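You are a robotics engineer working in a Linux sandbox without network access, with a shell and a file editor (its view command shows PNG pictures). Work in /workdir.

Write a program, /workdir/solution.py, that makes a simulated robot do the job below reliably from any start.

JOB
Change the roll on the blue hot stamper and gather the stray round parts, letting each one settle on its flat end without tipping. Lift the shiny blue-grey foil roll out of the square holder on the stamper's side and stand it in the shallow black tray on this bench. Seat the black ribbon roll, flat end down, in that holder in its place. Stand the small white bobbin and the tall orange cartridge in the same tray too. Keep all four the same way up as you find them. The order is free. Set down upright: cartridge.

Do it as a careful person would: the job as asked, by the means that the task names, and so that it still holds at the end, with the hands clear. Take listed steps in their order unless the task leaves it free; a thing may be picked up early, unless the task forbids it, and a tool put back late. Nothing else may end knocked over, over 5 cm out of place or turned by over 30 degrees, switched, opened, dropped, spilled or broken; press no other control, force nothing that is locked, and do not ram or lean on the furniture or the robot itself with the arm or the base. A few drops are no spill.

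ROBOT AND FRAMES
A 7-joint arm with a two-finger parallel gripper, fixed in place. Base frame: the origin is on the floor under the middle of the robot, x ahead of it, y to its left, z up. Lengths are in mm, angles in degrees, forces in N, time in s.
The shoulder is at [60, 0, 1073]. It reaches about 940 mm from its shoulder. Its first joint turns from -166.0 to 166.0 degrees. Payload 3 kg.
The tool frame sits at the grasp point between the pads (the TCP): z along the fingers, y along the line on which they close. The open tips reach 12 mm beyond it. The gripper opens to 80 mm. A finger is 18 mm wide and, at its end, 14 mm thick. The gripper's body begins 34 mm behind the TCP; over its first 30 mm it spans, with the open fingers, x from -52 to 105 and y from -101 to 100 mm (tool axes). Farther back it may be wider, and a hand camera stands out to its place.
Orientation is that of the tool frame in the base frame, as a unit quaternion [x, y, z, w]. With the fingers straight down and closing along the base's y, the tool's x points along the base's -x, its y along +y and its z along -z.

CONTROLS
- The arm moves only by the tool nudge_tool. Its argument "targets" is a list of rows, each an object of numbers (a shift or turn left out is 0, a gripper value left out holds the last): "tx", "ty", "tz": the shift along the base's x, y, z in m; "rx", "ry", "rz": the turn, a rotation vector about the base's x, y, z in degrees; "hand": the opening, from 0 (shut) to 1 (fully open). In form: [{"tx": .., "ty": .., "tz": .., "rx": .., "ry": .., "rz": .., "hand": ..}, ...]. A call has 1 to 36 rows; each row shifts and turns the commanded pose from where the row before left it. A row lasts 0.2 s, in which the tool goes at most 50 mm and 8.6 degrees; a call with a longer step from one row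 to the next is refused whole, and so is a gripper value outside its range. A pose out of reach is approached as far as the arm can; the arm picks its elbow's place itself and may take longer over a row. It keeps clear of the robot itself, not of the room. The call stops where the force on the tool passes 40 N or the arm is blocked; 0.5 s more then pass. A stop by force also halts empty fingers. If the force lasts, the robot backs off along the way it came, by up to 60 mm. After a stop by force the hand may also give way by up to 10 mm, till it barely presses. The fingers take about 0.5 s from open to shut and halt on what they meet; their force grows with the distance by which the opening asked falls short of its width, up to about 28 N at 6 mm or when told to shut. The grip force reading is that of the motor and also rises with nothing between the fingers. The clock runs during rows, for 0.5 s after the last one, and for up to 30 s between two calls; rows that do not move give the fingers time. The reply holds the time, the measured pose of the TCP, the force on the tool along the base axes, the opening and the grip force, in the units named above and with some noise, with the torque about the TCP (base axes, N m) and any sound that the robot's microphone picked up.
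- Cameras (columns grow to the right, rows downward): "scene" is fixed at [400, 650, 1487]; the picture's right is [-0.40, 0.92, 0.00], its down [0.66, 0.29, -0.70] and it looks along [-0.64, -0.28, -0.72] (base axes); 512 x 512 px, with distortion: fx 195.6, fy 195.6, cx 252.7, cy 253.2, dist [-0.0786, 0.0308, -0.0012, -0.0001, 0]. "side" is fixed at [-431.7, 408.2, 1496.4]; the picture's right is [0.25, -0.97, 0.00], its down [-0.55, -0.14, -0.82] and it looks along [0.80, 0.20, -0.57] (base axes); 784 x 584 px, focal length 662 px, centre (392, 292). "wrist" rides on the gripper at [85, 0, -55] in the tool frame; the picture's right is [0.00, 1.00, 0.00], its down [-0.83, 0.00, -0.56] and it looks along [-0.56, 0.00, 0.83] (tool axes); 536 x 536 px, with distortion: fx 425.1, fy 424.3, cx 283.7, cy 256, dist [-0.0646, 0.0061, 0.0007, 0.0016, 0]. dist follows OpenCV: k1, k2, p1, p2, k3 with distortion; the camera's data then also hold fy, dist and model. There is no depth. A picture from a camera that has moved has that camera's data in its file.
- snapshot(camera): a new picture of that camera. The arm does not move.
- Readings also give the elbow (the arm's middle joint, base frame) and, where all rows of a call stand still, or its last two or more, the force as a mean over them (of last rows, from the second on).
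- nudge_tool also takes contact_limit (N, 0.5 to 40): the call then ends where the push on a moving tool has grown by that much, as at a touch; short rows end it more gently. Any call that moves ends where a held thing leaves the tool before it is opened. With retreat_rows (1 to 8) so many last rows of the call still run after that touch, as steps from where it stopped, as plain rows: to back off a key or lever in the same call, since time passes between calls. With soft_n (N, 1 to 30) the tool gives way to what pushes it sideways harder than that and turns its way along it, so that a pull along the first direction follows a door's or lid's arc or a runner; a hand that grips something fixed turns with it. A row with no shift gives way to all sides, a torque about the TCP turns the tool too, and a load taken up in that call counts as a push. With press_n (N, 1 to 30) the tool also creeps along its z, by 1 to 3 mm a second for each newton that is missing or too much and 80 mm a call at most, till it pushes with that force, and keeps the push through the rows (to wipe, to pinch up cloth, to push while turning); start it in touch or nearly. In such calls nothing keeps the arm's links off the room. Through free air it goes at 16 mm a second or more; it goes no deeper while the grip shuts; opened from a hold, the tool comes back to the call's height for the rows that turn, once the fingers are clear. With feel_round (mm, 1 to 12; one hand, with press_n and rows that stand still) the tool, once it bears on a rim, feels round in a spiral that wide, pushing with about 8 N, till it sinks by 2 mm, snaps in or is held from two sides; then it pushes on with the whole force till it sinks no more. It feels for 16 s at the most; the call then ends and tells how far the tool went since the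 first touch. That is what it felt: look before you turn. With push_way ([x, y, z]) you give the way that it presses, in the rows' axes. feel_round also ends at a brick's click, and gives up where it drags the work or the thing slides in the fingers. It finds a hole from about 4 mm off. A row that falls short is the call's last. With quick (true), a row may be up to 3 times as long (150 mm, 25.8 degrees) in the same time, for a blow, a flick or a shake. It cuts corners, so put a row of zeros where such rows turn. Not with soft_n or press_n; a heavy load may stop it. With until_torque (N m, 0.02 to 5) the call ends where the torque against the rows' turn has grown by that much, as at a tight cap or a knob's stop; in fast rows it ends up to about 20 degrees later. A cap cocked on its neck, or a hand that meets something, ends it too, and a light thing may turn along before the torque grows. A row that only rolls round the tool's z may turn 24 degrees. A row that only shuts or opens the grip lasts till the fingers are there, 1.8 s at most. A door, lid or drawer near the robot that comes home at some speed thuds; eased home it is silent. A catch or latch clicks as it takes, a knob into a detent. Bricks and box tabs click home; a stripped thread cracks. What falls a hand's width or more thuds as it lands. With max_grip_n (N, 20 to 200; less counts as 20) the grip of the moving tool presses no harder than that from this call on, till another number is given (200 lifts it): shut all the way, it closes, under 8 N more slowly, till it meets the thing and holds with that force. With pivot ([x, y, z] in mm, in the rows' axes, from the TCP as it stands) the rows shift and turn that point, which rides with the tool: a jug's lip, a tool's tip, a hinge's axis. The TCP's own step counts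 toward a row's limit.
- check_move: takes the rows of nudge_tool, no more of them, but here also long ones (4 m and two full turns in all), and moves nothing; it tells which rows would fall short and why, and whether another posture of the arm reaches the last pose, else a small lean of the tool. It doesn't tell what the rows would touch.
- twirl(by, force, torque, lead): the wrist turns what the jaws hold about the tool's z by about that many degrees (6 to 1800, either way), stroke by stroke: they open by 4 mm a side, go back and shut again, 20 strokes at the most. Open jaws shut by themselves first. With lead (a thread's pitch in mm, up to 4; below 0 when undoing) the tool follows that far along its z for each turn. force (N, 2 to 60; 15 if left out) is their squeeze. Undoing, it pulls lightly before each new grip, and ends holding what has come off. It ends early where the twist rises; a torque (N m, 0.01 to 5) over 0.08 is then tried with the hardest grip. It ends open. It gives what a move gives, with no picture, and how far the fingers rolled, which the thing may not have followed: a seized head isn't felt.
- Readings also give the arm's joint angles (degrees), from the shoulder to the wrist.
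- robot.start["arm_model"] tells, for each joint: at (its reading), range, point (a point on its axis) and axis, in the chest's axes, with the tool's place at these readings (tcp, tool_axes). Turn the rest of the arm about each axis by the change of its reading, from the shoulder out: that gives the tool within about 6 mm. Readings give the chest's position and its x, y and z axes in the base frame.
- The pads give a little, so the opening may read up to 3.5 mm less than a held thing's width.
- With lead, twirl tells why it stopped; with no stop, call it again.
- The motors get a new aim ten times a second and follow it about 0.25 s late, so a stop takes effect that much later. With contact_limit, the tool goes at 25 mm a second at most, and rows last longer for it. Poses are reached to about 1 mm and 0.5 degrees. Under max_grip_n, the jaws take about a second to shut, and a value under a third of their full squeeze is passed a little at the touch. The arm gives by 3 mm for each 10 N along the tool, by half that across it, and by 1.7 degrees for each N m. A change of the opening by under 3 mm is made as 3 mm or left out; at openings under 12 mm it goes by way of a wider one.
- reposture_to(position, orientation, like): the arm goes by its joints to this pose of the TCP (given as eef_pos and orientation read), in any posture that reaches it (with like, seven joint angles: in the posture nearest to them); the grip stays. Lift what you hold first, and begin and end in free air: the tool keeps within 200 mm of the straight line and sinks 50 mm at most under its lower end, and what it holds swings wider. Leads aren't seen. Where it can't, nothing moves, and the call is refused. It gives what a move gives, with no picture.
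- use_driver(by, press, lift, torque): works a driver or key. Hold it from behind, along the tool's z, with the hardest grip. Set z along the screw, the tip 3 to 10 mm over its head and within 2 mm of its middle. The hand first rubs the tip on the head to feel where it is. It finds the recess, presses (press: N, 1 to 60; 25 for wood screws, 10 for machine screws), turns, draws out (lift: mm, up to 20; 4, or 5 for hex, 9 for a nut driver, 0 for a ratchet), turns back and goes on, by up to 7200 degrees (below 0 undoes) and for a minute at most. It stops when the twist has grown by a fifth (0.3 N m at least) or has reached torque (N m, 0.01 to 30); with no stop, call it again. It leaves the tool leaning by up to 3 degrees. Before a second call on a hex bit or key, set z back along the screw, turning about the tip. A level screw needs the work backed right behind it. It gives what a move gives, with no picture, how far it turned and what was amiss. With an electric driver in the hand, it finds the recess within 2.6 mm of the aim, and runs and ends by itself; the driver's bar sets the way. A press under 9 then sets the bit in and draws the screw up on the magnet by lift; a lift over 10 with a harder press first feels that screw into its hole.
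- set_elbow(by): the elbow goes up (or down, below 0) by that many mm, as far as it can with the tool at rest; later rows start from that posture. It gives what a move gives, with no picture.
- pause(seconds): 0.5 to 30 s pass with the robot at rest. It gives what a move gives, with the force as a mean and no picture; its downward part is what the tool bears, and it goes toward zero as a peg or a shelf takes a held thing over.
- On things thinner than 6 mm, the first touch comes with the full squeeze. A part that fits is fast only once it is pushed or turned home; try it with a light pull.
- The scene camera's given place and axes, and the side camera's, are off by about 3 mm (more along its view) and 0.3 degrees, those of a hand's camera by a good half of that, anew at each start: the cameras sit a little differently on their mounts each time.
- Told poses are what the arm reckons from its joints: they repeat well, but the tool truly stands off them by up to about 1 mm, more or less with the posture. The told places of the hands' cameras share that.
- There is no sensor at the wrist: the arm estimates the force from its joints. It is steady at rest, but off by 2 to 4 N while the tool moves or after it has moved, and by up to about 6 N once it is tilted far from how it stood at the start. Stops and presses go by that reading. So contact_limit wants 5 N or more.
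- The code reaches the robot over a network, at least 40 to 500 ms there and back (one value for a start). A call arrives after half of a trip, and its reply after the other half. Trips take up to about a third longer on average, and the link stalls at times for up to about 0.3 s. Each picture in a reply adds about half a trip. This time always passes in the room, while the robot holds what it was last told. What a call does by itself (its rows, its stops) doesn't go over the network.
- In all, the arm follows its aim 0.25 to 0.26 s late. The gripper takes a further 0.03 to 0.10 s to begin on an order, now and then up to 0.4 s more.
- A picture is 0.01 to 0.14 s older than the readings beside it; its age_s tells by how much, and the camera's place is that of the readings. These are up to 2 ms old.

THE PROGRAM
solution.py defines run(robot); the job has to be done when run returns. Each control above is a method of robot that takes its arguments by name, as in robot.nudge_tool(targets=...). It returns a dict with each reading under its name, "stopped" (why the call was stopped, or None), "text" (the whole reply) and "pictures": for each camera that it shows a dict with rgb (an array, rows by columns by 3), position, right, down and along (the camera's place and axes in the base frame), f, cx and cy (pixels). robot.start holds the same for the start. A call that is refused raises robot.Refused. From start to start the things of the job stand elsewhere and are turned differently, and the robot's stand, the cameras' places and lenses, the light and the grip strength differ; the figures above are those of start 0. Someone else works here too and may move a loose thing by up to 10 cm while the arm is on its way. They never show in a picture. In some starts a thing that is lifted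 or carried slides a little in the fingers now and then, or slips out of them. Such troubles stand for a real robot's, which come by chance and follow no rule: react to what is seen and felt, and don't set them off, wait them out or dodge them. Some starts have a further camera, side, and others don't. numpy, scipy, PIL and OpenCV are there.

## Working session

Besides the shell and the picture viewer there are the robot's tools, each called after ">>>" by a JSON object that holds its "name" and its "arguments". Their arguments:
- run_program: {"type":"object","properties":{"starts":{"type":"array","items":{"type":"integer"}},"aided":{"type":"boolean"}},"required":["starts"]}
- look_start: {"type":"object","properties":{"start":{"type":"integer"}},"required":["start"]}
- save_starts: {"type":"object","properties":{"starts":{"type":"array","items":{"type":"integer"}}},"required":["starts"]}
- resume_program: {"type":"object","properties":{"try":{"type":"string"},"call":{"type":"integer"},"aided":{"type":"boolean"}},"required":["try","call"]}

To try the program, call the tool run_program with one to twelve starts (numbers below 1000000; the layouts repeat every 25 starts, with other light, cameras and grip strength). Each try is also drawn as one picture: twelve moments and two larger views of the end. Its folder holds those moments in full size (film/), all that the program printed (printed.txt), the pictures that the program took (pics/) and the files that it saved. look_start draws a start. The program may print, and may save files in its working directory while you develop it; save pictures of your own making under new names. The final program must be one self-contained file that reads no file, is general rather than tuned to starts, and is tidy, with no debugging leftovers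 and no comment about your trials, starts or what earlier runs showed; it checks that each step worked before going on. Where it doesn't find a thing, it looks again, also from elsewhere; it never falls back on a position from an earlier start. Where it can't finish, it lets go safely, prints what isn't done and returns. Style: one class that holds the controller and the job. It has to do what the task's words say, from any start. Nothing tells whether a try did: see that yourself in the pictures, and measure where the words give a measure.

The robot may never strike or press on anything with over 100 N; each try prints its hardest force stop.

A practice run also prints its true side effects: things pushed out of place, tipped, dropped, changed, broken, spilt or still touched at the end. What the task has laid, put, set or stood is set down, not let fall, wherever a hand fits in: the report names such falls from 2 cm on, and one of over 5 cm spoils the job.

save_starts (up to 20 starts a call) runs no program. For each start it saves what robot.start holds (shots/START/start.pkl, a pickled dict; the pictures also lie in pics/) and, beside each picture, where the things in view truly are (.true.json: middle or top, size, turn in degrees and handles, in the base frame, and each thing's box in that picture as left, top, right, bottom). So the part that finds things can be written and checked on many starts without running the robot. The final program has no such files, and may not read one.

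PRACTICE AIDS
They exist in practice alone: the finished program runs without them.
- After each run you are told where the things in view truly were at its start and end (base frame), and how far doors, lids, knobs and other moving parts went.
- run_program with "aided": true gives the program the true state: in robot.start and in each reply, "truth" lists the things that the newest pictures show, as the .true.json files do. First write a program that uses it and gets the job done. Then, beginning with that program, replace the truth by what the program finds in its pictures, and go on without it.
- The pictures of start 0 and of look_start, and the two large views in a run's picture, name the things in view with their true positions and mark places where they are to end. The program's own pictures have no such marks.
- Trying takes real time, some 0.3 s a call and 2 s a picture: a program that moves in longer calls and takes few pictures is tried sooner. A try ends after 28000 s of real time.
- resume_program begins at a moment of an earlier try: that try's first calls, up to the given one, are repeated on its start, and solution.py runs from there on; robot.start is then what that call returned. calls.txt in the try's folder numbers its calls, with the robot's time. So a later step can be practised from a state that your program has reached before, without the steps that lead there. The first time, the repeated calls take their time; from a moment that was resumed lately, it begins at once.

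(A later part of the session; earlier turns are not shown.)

```bash
cd /workdir && sed -n 1,420p solution.py
```

```text
"""Change the hot stamper's roll and stand the stray round parts in the tray.

Lengths are in mm and angles in degrees. The work is done in the cell frame: its origin is on
the floor under the middle of the roll holder, x runs along the bench toward the second
machine, y toward the back of the bench, z up. Where the cell stands is found in the pictures.

A tool pose is (x, y, z, azimuth, lean). The fingers always close along a level line; azimuth
is the direction of the hand's camera side, and lean tips the hand's back toward that side.
"""
from collections import namedtuple
from contextlib import suppress

import cv2
import numpy as np
from scipy import ndimage
from scipy.spatial.transform import Rotation

UP = np.array([0.0, 0.0, 1.0])

# The furniture. Boxes are (x0, x1, y0, y1, z0, z1).
BENCH_Z = 743.0
BENCH = (-265, 935, -325, 275, 660, BENCH_Z)
HOLDER = (-35, 35, -35, 35, 945, 975.5)
HOLDER_FLOOR, HOLDER_WALL = 963.0, 4.0
MACHINE_PLACES = ((0, 0), (610, 70))
MACHINE = (
    *((-251, 1, -274 + 9.5 * i, 205, 743, 790 + 7 * i) for i in range(7)),  # base, sloping in front
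    (-43, -17, -262, -232, 743, 827),    # buttons
    (-233, -207, -262, -232, 743, 827),
    (-170, -80, -258, -232, 743, 824),
    (-236, -14, -186, 95, 824, 845),     # table
    (-233, -17, -172, 0, 824, 863),      # guides
    (-190, -60, -115, 15, 824, 885),     # nest
    (-242, -8, -60, 35, 824, 905),       # clamps
    (-204, -46, 10, 34, 824, 1115),      # guide rods
    (-201, -49, 55, 190, 824, 1115),     # column
    (-184, -66, -115, 52, 995, 1115),    # hot head
    (-202, -48, -154, 190, 1115, 1294),  # housing
    (-185, -68, -177, -154, 1160, 1205),  # dials
    (-147, -103, -87, -43, 1292, 1435),  # stroke screw
)
MACHINE_MIDDLE = -125
HOSE = (
    (-48, -15, 35, 65, 1090, 1142), (-21, -7, 33, 44, 1040, 1095), (-12, -5, 36, 52, 1010, 1046),
    (-14, -5, 45, 64, 975, 1018), (-25, -7, 56, 84, 925, 980), (-48, -18, 76, 112, 865, 932),
)
SURROUNDINGS = (
    (-450, 1050, 255, 400, 743, 1600),   # notices behind the bench
    (-450, -255, -250, 400, 743, 1600),  # post and notice on its left
    (900, 1050, -340, 400, 743, 1600),   # posts on its right
    (-450, 1050, -330, 400, 1540, 1600),  # lamp
)
# Edges of a machine that show well: the button panel, the table and the base.
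MACHINE_EDGES = (
    ((-240, -267, 786), (-10, -267, 786)), ((-240, -214, 829), (-10, -214, 829)),
    ((-230, -185, 842.5), (-20, -185, 842.5)), ((-245, -272, 770), (-5, -272, 770)),
    *(((x, -265, 787.5), (x, -216, 827.5)) for x in (-243, -7.5)),
    *(((x, -205, 830), (x, 0, 830)) for x in (-250.3, 0.3)),
    *(((x, -260, 767), (x, 100, 767)) for x in (-250.3, 0.3)),
)
BENCH_EDGES = [((x, -324, BENCH_Z), (x + 290, -324, BENCH_Z)) for x in (-250, 40, 330, 620)]
TRAY_HALF = np.array([75.0, 85.0])
TRAY_TOP, TRAY_FLOOR, TRAY_WALL = 765.0, 747.0, 4.0

# depths: how far under its top the pads take it; the later ones serve where it stands too close
# to a machine for a full grasp. drums: the cylinders (radius, from, to) that make it up, along
# its axis from the middle. core: the radii of the card core in a roll's ends.
Part = namedtuple("Part", "radius height depths colour drums core")
PARTS = {
    "foil roll": Part(28.0, 40.0, (10.5, 3, -1), None, ((27.7, -20.2, 20.2),), (11.7, 13.9)),
    "ribbon roll": Part(27.0, 40.0, (10.5, 3, -1), "black", ((26.7, -20.2, 20.2),), (11.7, 13.9)),
    "bobbin": Part(19.5, 32.0, (12, 3), "white",
                   ((19.7, -16, -13), (9, -13, 13), (19.7, 13, 16)), ()),
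    "cartridge": Part(18.5, 106.0, (19, 3), "orange", ((15.7, -53, 48.2), (18.7, 48.2, 53)), ()),
}

# Low parts go first: in the tray they are least in the way of the hand.
GOALS = {"bobbin": "tray", "foil roll": "tray", "ribbon roll": "holder", "cartridge": "tray"}

# The arm: modified Denavit-Hartenberg rows (a, d, alpha, sign, offset), and spheres
# (x, y, z, radius) that wrap each link. Link 7 is the tool.
JOINTS = ((0, 0, 0, 1, 0), (0, 0, -90, 1, 0), (0, 316, 90, 1, 0), (82.5, 0, 90, -1, 0),
          (-82.5, 384, -90, 1, 0), (0, 0, 90, -1, 180), (88, 0, 90, 1, 45))
FLANGE_TO_TOOL = (135.0, 207.0)
LEAST_ELBOW_BEND = 36.0
# The ranges of the joints in which the arm is drawn in over its shoulder, clear of the mast.
DRAWN_IN = ((-150, -80, -40, 55, -40, 50, -130), (150, -25, 40, 125, 40, 140, 130))
OPEN_SPACE = (180, -240, 1130)  # a place for the tool, high between the machines
LINK_SPHERES = {
    2: [(0, 0, -80, 62), (40, 30, -20, 62), (82, 20, 0, 60), (82, 60, 0, 58)],
    3: [(0, 0, 20, 60), (0, 0, 60, 58), (-40, 30, 20, 60), (-82, 80, 0, 62)],
    4: [(0, 0, -240, 60), (0, 10, -200, 60), (0, 45, -165, 52), (0, 70, -130, 44),
        (0, 85, -90, 42), (0, 88, -50, 44), (0, 80, 0, 55), (0, 45, 0, 55)],
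    5: [(0, 0, 0, 56), (45, 5, 5, 54), (88, 40, 0, 49), (88, 5, 0, 52), (88, -25, 0, 49)],
    6: [(0, 0, 78, 48), (30, 30, 82, 35), (48, 48, 82, 35)],
}
HAND_SPHERES = (
    [(x, y, -45, 14) for x in (-11, 11) for y in (-91, -68, -45, -22, 0, 22, 45, 68, 91)]
    + [(0, y, -76, 32) for y in (-74, -37, 0, 37, 74)] + [(0, 88, -108, 21)]
    + [(-40, y, z, 14) for y in (-6, 6) for z in (-53, -72)]
    + [(93, y, -65, 18) for y in (-8, 8)] + [(62, 0, -79, 12)])
FINGER_SPHERES = [(x, 7, z, 7.5) for x in (-3, 3) for z in (5.5, -4)] + [(0, 14, -21, 13)]
FINGER_CORNER = np.array([9.0, 0.0, 9.35])
CAMERA_PLACE = np.array([85.0, 0.0, -55.0])
CAMERA_AXES = np.array([(0, 1, 0), (-0.827, 0, -0.562), (-0.562, 0, 0.827)]).T
# The outline of a finger's dark pad in the tool frame, with y counted from the pad's face.
PAD_SEAMS = (((9, 9, 9), (9, 9, -5.6)), ((8.5, 8, -5.6), (-9, 8, -5.6)),
             ((9, 1, 9.35), (9, 12, 9.35)), ((-8.45, 1, -5.6), (-8.45, 9, -5.6)))
LINK_MARGIN, HAND_MARGIN, FINGER_MARGIN, LOAD_MARGIN = 14.0, 6.0, 2.5, 7.0
TIPPING_MARGIN = 5.0  # kept from the standing cartridge on top of these
# The robot's own body in the base frame: upright capsules (x, y, z0, z1, radius) and its plate.
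BODY_CAPSULES = (
    (60, 0, 740, 1073, 100),        # column
    (-160, 165, 740, 1590, 40),     # mast
    (-160, 165, 1530, 1560, 95),    # its head
)
BODY_PLATE = (-200, 170, -135, 235, 600, 745)

# What the hand is like on a stretch: its opening, a part that is no obstacle to it, and the
# spheres that wrap what it carries.
Hand = namedtuple("Hand", "opening ignore load", defaults=(None, None))
# A way through tool poses, the posture in which it ends, and which start and end it joins.
Way = namedtuple("Way", "cost poses joints start end")
# A picture: its camera's place and axes in the base frame, its lens, its edges and colours, and
# the readings beside it if it is the hand camera's.
View = namedtuple("View", "eye axes focal centre lens edges colours reading")
# A part as found in a picture: how much of it is in sight and how well that agrees with it.
Sighting = namedtuple("Sighting", "middle axis share edges colour")
BLURS = (1.0, 2.0, 4.0, 8.0)  # pixels

# Points that the hand's camera is aimed at when things are searched for, and from how far.
OVERVIEW = ((180, -90, BENCH_Z), 520)
HOLDER_VIEW = ((0, 0, 1003), 260)
SEARCH_VIEWS = (
    ((470, -265, BENCH_Z), 400), ((180, 110, BENCH_Z), 430), ((-110, -300, BENCH_Z), 380),
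    ((70, -130, BENCH_Z), 340), ((290, -130, BENCH_Z), 340), ((740, -170, BENCH_Z), 430),
)

CAUTIONS = (1.0, 0.6, 0.3)  # shares of the margins with which a plan is sought, in turn
MOST_STEPS, MOST_SETBACKS = 70, 20  # in all, and for one part
MOST_POSTURES = 8  # that are tried to get a view of the bench
GRIP_FORCE = 40.0
FULL_OPEN = 80.0
STAND_OFF = 80.0    # from where the hand goes straight in to a grasp
ROLL_STROKE = 44.0  # how far the fingertips draw across a lying part to roll it
HOVER = 32.0        # how high a part's foot is lifted: enough to pass the tray's rim
FIELD_ORIGIN, FIELD_END, FIELD_STEP = np.array([-450, -560, 620]), (1050, 330, 1580), 6.0


class Setback(Exception):
    """A step did not work out."""


def turn_z(angle):
    """Rotation matrices about the upright axis."""
    return Rotation.from_rotvec(np.multiply.outer(angle, UP), degrees=True).as_matrix()


def wrap(angle, period=360.0):
    """The equivalent angle nearest to zero."""
    return (angle + period / 2) % period - period / 2


def tool_axes(pose):
    """Rotation matrices of tool poses."""
    azimuth, lean = np.radians(pose[..., 3]), np.radians(pose[..., 4])
    ca, sa, cl, sl = np.cos(azimuth), np.sin(azimuth), np.cos(lean), np.sin(lean)
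    rows = [[ca * cl, sa, -ca * sl], [sa * cl, -ca, -sa * sl], [-sl, 0 * sl, -cl]]
    return np.stack([np.stack(row, -1) for row in rows], -2)


def shifted(pose, offset):
    """Tool poses moved by an offset without turning."""
    offset = np.asarray(offset, float)
    return pose + np.concatenate([offset, np.zeros(offset.shape[:-1] + (2,))], -1)


def backed_off(pose, distance):
    """Tool poses drawn back along their fingers."""
    return shifted(pose, -distance * tool_axes(pose)[..., 2])


def walls(half_x, half_y, thickness, low, high):
    """The four walls of an open box round the z axis."""
    return [
        *((-half_x, half_x, y, y + thickness, low, high) for y in (-half_y, half_y - thickness)),
        *((x, x + thickness, -half_y, half_y, low, high) for x in (-half_x, half_x - thickness)),
    ]


def box_distance(points, box):
    """Signed distance of points from a box."""
    box = np.asarray(box, np.float32)
    gap = np.maximum(box[::2] - points, points - box[1::2])
    return np.sqrt((np.maximum(gap, 0) ** 2).sum(-1)) + np.minimum(gap.max(-1), 0)


class RollChanger:
    """The controller and the job."""

    def __init__(self, robot):
        self.robot = robot
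        self.reading = robot.start
        model = robot.start["arm_model"]
        self.limits = np.array(model["range"], float).T
        self.shoulder = np.add(robot.start["chest position"], model["point"][0])
        self.random = np.random.default_rng(0)
        self.field = self.distance_field()
        self.cell_origin, self.cell_axes = np.zeros(3), np.eye(3)
        self.camera_shift, self.camera_turn = np.zeros(3), np.eye(3)
        self.holder = None   # x, y of the foil roll as it was seen standing in the holder
        self.tray = None     # x, y, heading
        self.parts = {}      # name: (middle, axis)
        self.unsure = {"tray", *PARTS}   # what has to be seen before the job goes on
        self.missing = set(self.unsure)  # what has to be searched for
        self.dropped = set()  # parts that have slipped out of the fingers
        self.fallen = set()   # those of them that have not been set down since
        self.held = None
        self.hold = None     # middle and axis of the held part in the tool frame
        self.grip = 0.0      # the opening at which it was held when last seen
        self.bad_grasps = []
        self.holder_misses = 0
        self.vain_eyes = []  # where the camera has been in the present search
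        self.setbacks = dict.fromkeys(PARTS, 0)
        self.caution = 1.0   # the share of the margins that is kept

    # ------------------------------------------------------------------ arm model

    def to_cell(self, points):
        return (np.asarray(points, float) - self.cell_origin) @ self.cell_axes

    def to_tray(self, points):
        return (points[..., :2] - self.tray[:2]) @ turn_z(self.tray[2])[:2, :2]

    def joints(self):
        return np.array(self.reading["joint angles"], float)

    def tool_rotation(self):
        return self.cell_axes.T @ Rotation.from_quat(self.reading["orientation"]).as_matrix()

    def pose(self):
        """The measured tool pose."""
        axes = self.tool_rotation()
        azimuth = np.arctan2(axes[0, 1], -axes[1, 1])
        lean = np.arctan2(-axes[2, 0], -axes[2, 2])
        return np.r_[self.to_cell(self.reading["eef_pos"]), np.degrees([azimuth, lean])]

    def link_frames(self, joints):
        """Frames of the seven links and the tool, for a batch of postures."""
        frame = np.eye(4)
        frame[:3, :3], frame[:3, 3] = self.cell_axes.T, self.to_cell(self.shoulder)
        frames = np.empty((len(joints), 8, 4, 4))
        for i, (a, d, alpha, sign, offset) in enumerate(JOINTS):
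            angle = np.radians(sign * joints[:, i] + offset)
            c, s = np.cos(angle), np.sin(angle)
            ca, sa = np.cos(np.radians(alpha)), np.sin(np.radians(alpha))
            step = np.zeros((len(joints), 4, 4))
            step[:, 0, 0], step[:, 1, 0], step[:, 2, 0] = c, s * ca, s * sa
            step[:, 0, 1], step[:, 1, 1], step[:, 2, 1] = -s, c * ca, c * sa
            step[:, :, 2], step[:, :, 3] = (0, -sa, ca, 0), (a, -sa * d, ca * d, 1)
            frames[:, i] = frame = frame @ step
        tool = np.eye(4)
        tool[:3, :3], tool[2, 3] = turn_z(FLANGE_TO_TOOL[0]), FLANGE_TO_TOOL[1]
        frames[:, 7] = frame @ tool
        return frames

    @staticmethod
    def jacobian(frames):
        axes = frames[:, :7, :3, 2] * np.array([row[3] for row in JOINTS])[:, None]
        arms = (frames[:, 7:, :3, 3] - frames[:, :7, :3, 3]) / 1000
        return np.concatenate([np.cross(axes, arms), axes], -1).swapaxes(1, 2)

    def follow(self, joints, path):
        """Postures and frames that the arm, moving its joints least, takes along paths."""
        frames = self.link_frames(joints)
        goals = tool_axes(path)
        all_joints, all_frames = [], []
        for t in range(path.shape[1]):
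            turn = np.cross(frames[:, 7, :3, :3], goals[:, t], axis=1).sum(-1) / 2
            error = np.concatenate([(path[:, t, :3] - frames[:, 7, :3, 3]) / 1000, turn], -1)
            jac = self.jacobian(frames)
            gram = jac @ jac.swapaxes(1, 2) + 2e-5 * np.eye(6)
            step = np.degrees(jac.swapaxes(1, 2) @ np.linalg.solve(gram, error[..., None]))[..., 0]
            joints = joints + step / np.maximum(1, np.abs(step).max(1, keepdims=True) / 20)
            frames = self.link_frames(joints)
            all_joints.append(joints)
            all_frames.append(frames)
        return np.stack(all_joints, 1), np.stack(all_frames, 1)

    # ------------------------------------------------------------------ clearance

    @staticmethod
    def furniture():
        left_hose = [(2 * MACHINE_MIDDLE - x1, 2 * MACHINE_MIDDLE - x0, *rest)
                     for x0, x1, *rest in HOSE]
        machines = [np.add(box, (x, x, y, y, 0, 0))
                    for x, y in MACHINE_PLACES for box in (*MACHINE, *HOSE, *left_hose)]
        return [BENCH, HOLDER, *machines]

    def distance_field(self):
        """Signed distance from the furniture on a grid."""
        grid = np.ix_(*[np.arange(a, b, FIELD_STEP, dtype=np.float32)
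                        for a, b in zip(FIELD_ORIGIN, FIELD_END)])
        field = np.float32(np.inf)
        for box in np.array([*self.furniture(), *SURROUNDINGS], np.float32):
            gaps = [np.maximum(box[2 * i] - g, g - box[2 * i + 1]) for i, g in enumerate(grid)]
            outside = np.sqrt(sum(np.maximum(gap, 0) ** 2 for gap in gaps))
            inside = np.minimum(np.maximum(np.maximum(gaps[0], gaps[1]), gaps[2]), 0)
            field = np.minimum(field, outside + inside)
        return field

    def room_distance(self, points, ignore):
        """Distance of points from the furniture, the tray's walls and the other parts."""
        shape, points = points.shape[:-1], points.reshape(-1, 3)
        cells = ((points - FIELD_ORIGIN) / FIELD_STEP).T
        distance = ndimage.map_coordinates(self.field, cells, order=1, mode="nearest")
        near = np.flatnonzero(points[:, 2] < TRAY_TOP + 120)
        if self.tray is not None:
            gap = np.abs(self.to_tray(points[near])) - (TRAY_HALF - TRAY_WALL / 2)
            rim = np.hypot(*np.maximum(gap, 0).T) - np.minimum(gap.max(-1), 0) - TRAY_WALL / 2
            wall = np.hypot(np.maximum(rim, 0), np.maximum(points[near, 2] - TRAY_TOP, 0))
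            distance[near] = np.minimum(distance[near], wall)
        for name, (middle, axis) in self.parts.items():
            if name != ignore:
                near = np.flatnonzero(points[:, 2] < middle[2] + 170)
                berth = TIPPING_MARGIN * axis[2] * (name == "cartridge")
                distance[near] = np.minimum(distance[near],
                                            self.part_distance(name, points[near]) - berth)
        return distance.reshape(shape)

    def part_distance(self, name, points):
        middle, axis = self.parts[name]
        offset = points - middle
        along = offset @ axis
        across = np.sqrt(np.maximum((offset ** 2).sum(-1) - along ** 2, 0))
        gap = np.stack([across - PARTS[name].radius, abs(along) - PARTS[name].height / 2])
        return np.hypot(*np.maximum(gap, 0)) + np.minimum(gap.max(0), 0)

    def body_distance(self, points):
        """Distance of points from the robot's own column, mast and plate."""
        points = points @ self.cell_axes.T.astype(np.float32) + self.cell_origin.astype(np.float32)
        distance = box_distance(points, BODY_PLATE)
        for x, y, low, high, radius in BODY_CAPSULES:
            rise = points[..., 2] - np.clip(points[..., 2], low, high)
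            gap = np.sqrt((points[..., 0] - x) ** 2 + (points[..., 1] - y) ** 2 + rise ** 2)
            distance = np.minimum(distance, gap - radius)
        return distance

    def load_spheres(self, name, hold):
        """Spheres in the tool frame that wrap a part held like this."""
        part, (middle, axis) = PARTS[name], hold
        levels = np.linspace(-1, 1, 2 + int(part.height // 50)) * (part.height / 2 - 7)
        points = self.circles([(part.radius - 7, level) for level in levels], 8)[0]
        return np.c_[middle + points @ self.part_frames(axis), np.full(len(points), 9.0)]

    def slack(self, frames, hand):
        """Room left beyond its margin for each sphere of the arm, the hand and the load.

        The first entry is the room toward the things round the robot, the second toward its body.
        """
        fingers = [(x, side * (y + hand.opening / 2), z, radius)
                   for x, y, z, radius in FINGER_SPHERES for side in (1, -1)]
        groups = [(link, spheres, LINK_MARGIN) for link, spheres in LINK_SPHERES.items()]
        groups += [(7, HAND_SPHERES, HAND_MARGIN), (7, fingers, FINGER_MARGIN)]
        if hand.load is not None:
            groups.append((7, hand.load[:, None], LOAD_MARGIN))
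        points, reach = [], []
        for link, spheres, margin in groups:
            frame, spheres = frames[:, :, link].astype(np.float32), np.array(spheres, np.float32)
            points.append(spheres[..., :3] @ frame[..., :3, :3].swapaxes(-1, -2)
                          + frame[..., None, :3, 3])
            reach.append(spheres[..., 3].reshape(-1, spheres.shape[-2])[0] + self.caution * margin)
        points = np.concatenate(points, 2)
        distances = [self.room_distance(points, hand.ignore), self.body_distance(points)]
        return np.array(distances) - np.concatenate(reach)

    @staticmethod
    def bench_room(points):
        """How far points are, seen from above, from the machines and the bench's front edge."""
        level = points * (1, 1, 0) + BENCH_Z * UP
        to_bases = [box_distance(level - (x, y, 0), (*MACHINE[0][:4], 0, 2000))
                    for x, y in MACHINE_PLACES]
        return np.min([*to_bases, level[..., 1] - BENCH[2]], 0)

    def open_room(self, name, points):
        """How much bare bench a part would have round it at these points."""
        room = np.minimum(self.bench_room(points), self.gaps(name, points[:, :2]) + 25)
        return np.minimum(room, (np.abs(self.to_tray(points)) - TRAY_HALF).max(1) + 15)

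    def fall_risk(self, tool, hand):
        """How badly a load would fall from these tool frames: least from low over bare bench."""
        points = hand.load[:, None, :, :3] @ tool[..., :3, :3].swapaxes(-1, -2)
        points += tool[..., None, :3, 3]
        height = points[..., 2].min(2) - hand.load[0, 0, 3] - TRAY_FLOOR
        high = 1 - np.exp(-np.maximum(height - HOVER, 0) / 35)
        room = self.open_room(hand.ignore, points.mean(2).reshape(-1, 3))
        return high + (0.2 + high) * np.clip((80 - room) / 50, 0, 1).reshape(high.shape)

    # ------------------------------------------------------------------ planning

    @staticmethod
    def subdivided(ways, steps):
        """A batch of ways with each leg cut into so many steps."""
        share = np.arange(1, steps + 1)[:, None] / steps
        path = ways[:, :-1, None] * (1 - share) + ways[:, 1:, None] * share
        return np.concatenate([ways[:, :1], path.reshape(len(ways), -1, ways.shape[-1])], 1)

    def rate(self, joints, poses, steps, hand, leaving=False):
        """Costs and last postures of ways through tool poses; infinite where one is not safe.

        A way that is leaving a tight place may begin inside the margins if it gains room.
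        """
        path = self.subdivided(poses, steps)
        postures, frames = self.follow(joints, path)
        moves = np.abs(np.diff(path, axis=1, prepend=path[:, :1]))
        moves = np.linalg.norm(moves[..., :3], axis=-1) + 2 * moves[..., 3:].sum(-1)
        travel = np.cumsum(moves, 1)[..., None]
        slack = self.slack(frames, hand).min(0)
        play = np.minimum(postures - self.limits[0], self.limits[1] - postures)
        play -= 5 * self.caution - 2
```

```bash
cd /workdir && grep -n "\.depth\b" *.py src/*.py | head; cp solution.py /tmp/final_b.py; OMP_NUM_THREADS=1 timeout 500 python3 plantest.py '[4,19,20,24]' 2>&1 | tail -30; cmp solution.py /tmp/final_b.py && echo same
```

```text
t2.py:12:        nominal=np.r_[m[:2],p[2]+PARTS[n].depth-PARTS[n].height/2]
why.py:6:        p=mid+UP*(part.height/2-part.depth+dep)
4: bob>t l0 h38,41| foi>t C0.6,1.0 l35 h264,41| rib>h C0.6,0.3 l-45 h62,238| car>t l30 h35,64|  21s
19: bob>t l-5 h39,47| foi>t l35 h247,141| rib>h C0.6,0.3 l-45 h38,238,268| car>t l-35 h39,44|  21s
20: bob>t C0.3,1.0 l-40 h37,49| foi>t l35 h261,69| rib>h l45 h38,258| car>t l-30 h37,43|  18s
24: bob>t l0 h42,41| foi>t l25 h264,49| rib>h C0.3,1.0 l35 h54,90,267| car>t l0 h38,67|  19s
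same
```

```bash
cd /workdir && sed -n 1560,1831p solution.py
```

```text
            self.inspect(((*self.tray[:2], BENCH_Z), 340))
        else:
            self.take_in(self.overview())
        for name in 2 * list(self.parts):
            if name in self.unsure:
                self.inspect((self.parts[name][0], 280), name)
        self.missing |= self.unsure
        for spot in (*SEARCH_VIEWS, OVERVIEW):
            if self.unsure:
                self.inspect(spot)

    # ------------------------------------------------------------------ the job

    def in_holder(self, name):
        return name in self.parts and np.linalg.norm(self.parts[name][0] - HOLDER[5] * UP) < 45

    def is_done(self, name):
        if name not in self.parts or self.tray is None or name in {self.held, *self.fallen}:
            return False
        middle, axis = self.parts[name]
        foot = middle[2] - PARTS[name].height / 2
        if GOALS[name] == "holder":
            return axis[2] == 1 and self.in_holder(name) and abs(foot - HOLDER_FLOOR) < 1
        return axis[2] == 1 and self.fits_in_tray(name, middle) and abs(foot - TRAY_FLOOR) < 1

    def pending(self):
        return [name for name in GOALS if not self.is_done(name)]

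    def ready(self):
        """The parts that can be moved now, those with the fewest setbacks first."""
        names = [name for name in self.pending()
                 if name not in self.unsure and self.setbacks[name] < MOST_SETBACKS
                 and "tray" not in self.unsure
                 and not (GOALS[name] == "holder" and self.in_holder("foil roll"))]
        return sorted(names, key=lambda name: self.setbacks[name] // 3)

    def choose(self, names):
        """What to do with which part, and the way to it.

        A part goes straight to its goal if it can. Else it is stood or laid in a better place,
        or rolled out of a corner.
        """
        moves = [(name, GOALS[name]) for name in names] + [(name, "bench") for name in names]
        lying = [name for name in names if self.parts[name][1][2] < 0.7]
        try:
            way, (name, *_) = self.cautiously(
                self.plan_fetch,
                *((name, place, depth) for name, place in moves for depth in PARTS[name].depths),
                *((name, "side", None) for name in lying))
            return self.fetch, name, way.poses
        except Setback:
            if not lying:
                raise
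        way, (name,) = self.cautiously(self.plan_roll, *((name,) for name in lying))
        return self.roll, name, way.poses

    def still_clear(self, poses, hand):
        """Whether a planned way, from its present pose on, still keeps a part of its margins."""
        planned, self.caution = self.caution, max(self.caution - 0.7, -0.2)
        poses = np.array(poses)
        poses[:, 3] += self.pose()[3] - self.near_pose(poses[0])[3]
        clear = self.is_clear(poses[1:], [hand] * len(poses))
        self.caution = planned
        return clear

    def close_in(self, name, poses):
        """Go on to a planned grasp in stages, following the part; return the poses as corrected."""
        for stage, share in enumerate((0.55, 0.85, 1.0, 1.0)):
            before, axis = self.parts[name]
            seen = self.look(name)
            if name in self.unsure or not (seen or stage):
                self.unsure.add(name)
                raise Setback(f"the {name} is not where it was")
            shift = self.parts[name][0] - before
            if np.linalg.norm(shift) > 12 or axis @ self.parts[name][1] < 0.985:
                raise Setback(f"the {name} has moved")
            if stage and np.linalg.norm(shift) < 3:
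                self.parts[name], shift = (before, axis), np.zeros(3)
            if self.holder is None and self.in_holder(name):
                self.holder = self.parts[name][0][:2]
            poses = shifted(poses, shift)
            goal = poses[0] + share * (poses[1] - poses[0])
            if stage == 3 and not shift.any():
                break
            if not self.still_clear([poses[0], goal, poses[1]], self.reaching(name)):
                raise Setback(f"the way to the {name} is too tight")
            if self.creep(goal, 5, 9):
                self.bad_grasps.append(poses[1])
                raise Setback(f"the hand met something on its way to the {name}")
        return poses

    def fetch(self, name, poses):
        """Take the part and lift it clear; put it back if the grip has become poor."""
        self.set_opening(self.reaching(name).opening)
        try:
            self.travel(poses[:-2])
        except Setback:
            self.bad_grasps.append(poses[-2])
            raise
        try:
            before, grasp, lifted = self.close_in(name, poses[-3:])
            self.set_opening(0, max_grip_n=GRIP_FORCE)
            placing = self.parts[name]
            hold = self.hold_at(placing, self.pose())
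            width = PARTS[name].height if hold[1][1] else 2 * PARTS[name].radius
            if not -6 < self.reading["grip_width"] - width < 3:
                self.set_opening(self.reaching(name).opening)
                self.bad_grasps.append(grasp)
                self.unsure.add(name)
                raise Setback(f"the fingers missed the {name}")
        except Setback:
            self.creep(poses[-3], 5, 12)
            raise
        self.held, self.hold, self.grip = name, hold, self.reading["grip_width"]
        self.creep(lifted, 4, 20)
        self.check_hold()
        self.look()
        if np.linalg.norm(self.hold[0] - hold[0]) > 6 and self.setbacks[name] < MOST_SETBACKS - 4:
            self.creep(grasp, 1.5, 6)
            self.check_hold()
            self.let_go(placing, before)
            raise Setback(f"the {name} slid in the fingers and was put back")

    def roll(self, name, poses):
        """Press lightly on a lying part with the fingertips and draw them across it."""
        middle, axis = self.parts[name]
        stroke = (poses[-1] - poses[-2])[:3]
        self.set_opening(self.reaching(name).opening)
        self.travel(poses[:-2])
        seen = self.look(name)
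        shift = (self.parts[name][0] - middle) * (1, 1, 0)
        self.unsure.add(name)
        if not seen or np.linalg.norm(shift) > 8:
            raise Setback(f"the {name} is not where it was")
        self.set_opening(0, max_grip_n=GRIP_FORCE)
        touched = (self.creep(shifted(poses[-2], shift + 6 * UP), 4, 8)
                   or self.creep(shifted(poses[-2], shift - 8 * UP), 1.0, 6))
        if touched and self.pose()[2] < poses[-2][2] + 5:
            self.nudge([{"tz": -0.001}])
            self.creep(shifted(self.pose(), stroke), 2, 20)
            self.parts[name] = (middle + shift + stroke / 2, axis)
        self.creep(shifted(self.pose(), (poses[-3] - poses[-2])[:3]), 5, 20)

    def spot_is_good(self, name, place, foot):
        if place == "holder":
            return True
        in_tray = "tray" not in self.unsure and self.fits_in_tray(name, foot, TRAY_WALL + 3)
        return self.gaps(name, foot[None, :2])[0] > 3 and (in_tray or place != "tray")

    def let_down(self, name, place, foot):
        """Lower the held part till it bears on the floor of its place; return the way back out."""
        if place == "holder" and self.holder_misses:
            foot = foot + turn_z(135.0 * self.holder_misses) @ (3, 0, 0)
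        for last in (False, True):
            self.look()
            azimuth = self.pose()[3]
            hover, down, away = self.setting_down(name, place, self.hold, [foot], [azimuth])[0]
            if not self.spot_is_good(name, place, foot):
                raise Setback(f"the place for the {name} has changed")
            if not self.still_clear([hover, down, away], self.releasing(name)):
                raise Setback(f"the way down for the {name} is too tight")
            if last:
                break
            self.creep(shifted(down, 18 * UP), 3, 8)
            self.check_hold()
        touched = self.creep(shifted(down, -9 * UP), 1.0, 6)
        self.check_hold()
        if not touched or self.pose()[2] - down[2] > (8 if place == "holder" else 12):
            self.holder_misses += place == "holder"
            self.creep(hover, 4, 20)
            raise Setback(f"the {name} did not come to rest on its place")
        return away

    def deliver(self, places):
        """Carry the held part to the first of the places that can be reached, and set it down."""
        name = self.held
        (way, foot), (_, place) = self.cautiously(self.plan_carry,
                                                  *((name, place) for place in places))
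        route = way.poses[:-2]
        self.travel(route[:2])
        for i in range(2, len(route)):
            self.look()
            if not self.still_clear(route[i - 1:], self.hand_now()):
                raise Setback(f"the way for the {name} is no longer clear")
            self.travel(route[i - 1:i + 1])
        away = self.let_down(name, place, foot)
        self.fallen.discard(name)
        self.let_go(self.at_rest(name, *self.held_pose()), away)
        self.look(name)

    def let_go(self, placing, away):
        """Open the fingers and draw them back."""
        name, self.held = self.held, None
        self.parts[name] = placing
        self.unsure.add(name)
        self.set_opening(self.releasing(name).opening)
        self.creep(away, 5, 12)

    def let_go_anyhow(self):
        """Set the held part down on the bench, or failing that on whatever is under it."""
        try:
            self.deliver(("bench", "side", "tray"))
        except Setback:
            for _ in range(6):
                if not self.held or self.creep(shifted(self.pose(), -60 * UP), 2, 6):
                    break
            if self.held:
                self.let_go(self.held_pose(), backed_off(self.pose(), 50))

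    def step(self):
        """Move one part, or go on with the one that is held, and then look round."""
        names = [self.held] if self.held else self.ready()
        try:
            if not self.held:
                self.raise_elbow()
                action, name, poses = self.choose(names)
                names = [name]
                action(name, poses)
            if self.held:
                self.deliver((GOALS[self.held], "bench", "side"))
            self.setbacks[names[0]] += not self.is_done(names[0])
        except Setback as setback:
            print(f"Setback: {setback}.")
            for name in names:
                self.setbacks[name] += 1
            if self.held and self.setbacks[self.held] >= MOST_SETBACKS - 2:
                self.let_go_anyhow()
        if not self.held or "tray" in self.unsure:
            self.survey()

    def work(self):
        """Move parts till a last look at all of them shows nothing more that can be done."""
        self.find_cell()
        if self.unsure:
            self.survey()
        checked = False
        for _ in range(MOST_STEPS):
            if self.held or self.ready():
                self.step()
                checked = False
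            elif checked:
                break
            else:
                self.unsure.update(PARTS, ["tray"])
                self.survey()
                checked = True

    def shortcoming(self, name):
        """What is not done or not sure about a part, if anything."""
        if not self.is_done(name):
            return f"Not done: the {name} has not been set in the {GOALS[name]}."
        if name in self.unsure:
            return f"Not sure: the {name} was set in the {GOALS[name]} but not seen there again."
        if name in self.dropped and name != "cartridge":
            return (f"Not sure: the {name} stands in the {GOALS[name]}, but it fell on the way "
                    "and its ends look alike, so it may be the other way up.")
        return None

    def run(self):
        try:
            self.work()
        except (Setback, self.robot.Refused) as reason:
            print(f"Stopped: {reason}.")
        if self.held:
            with suppress(Setback, self.robot.Refused):
                self.let_go_anyhow()
        print("\n".join(filter(None, map(self.shortcoming, GOALS)))
              or "Done: the ribbon roll is in the holder and the other three stand in the tray.")


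def run(robot):
    RollChanger(robot).run()
```

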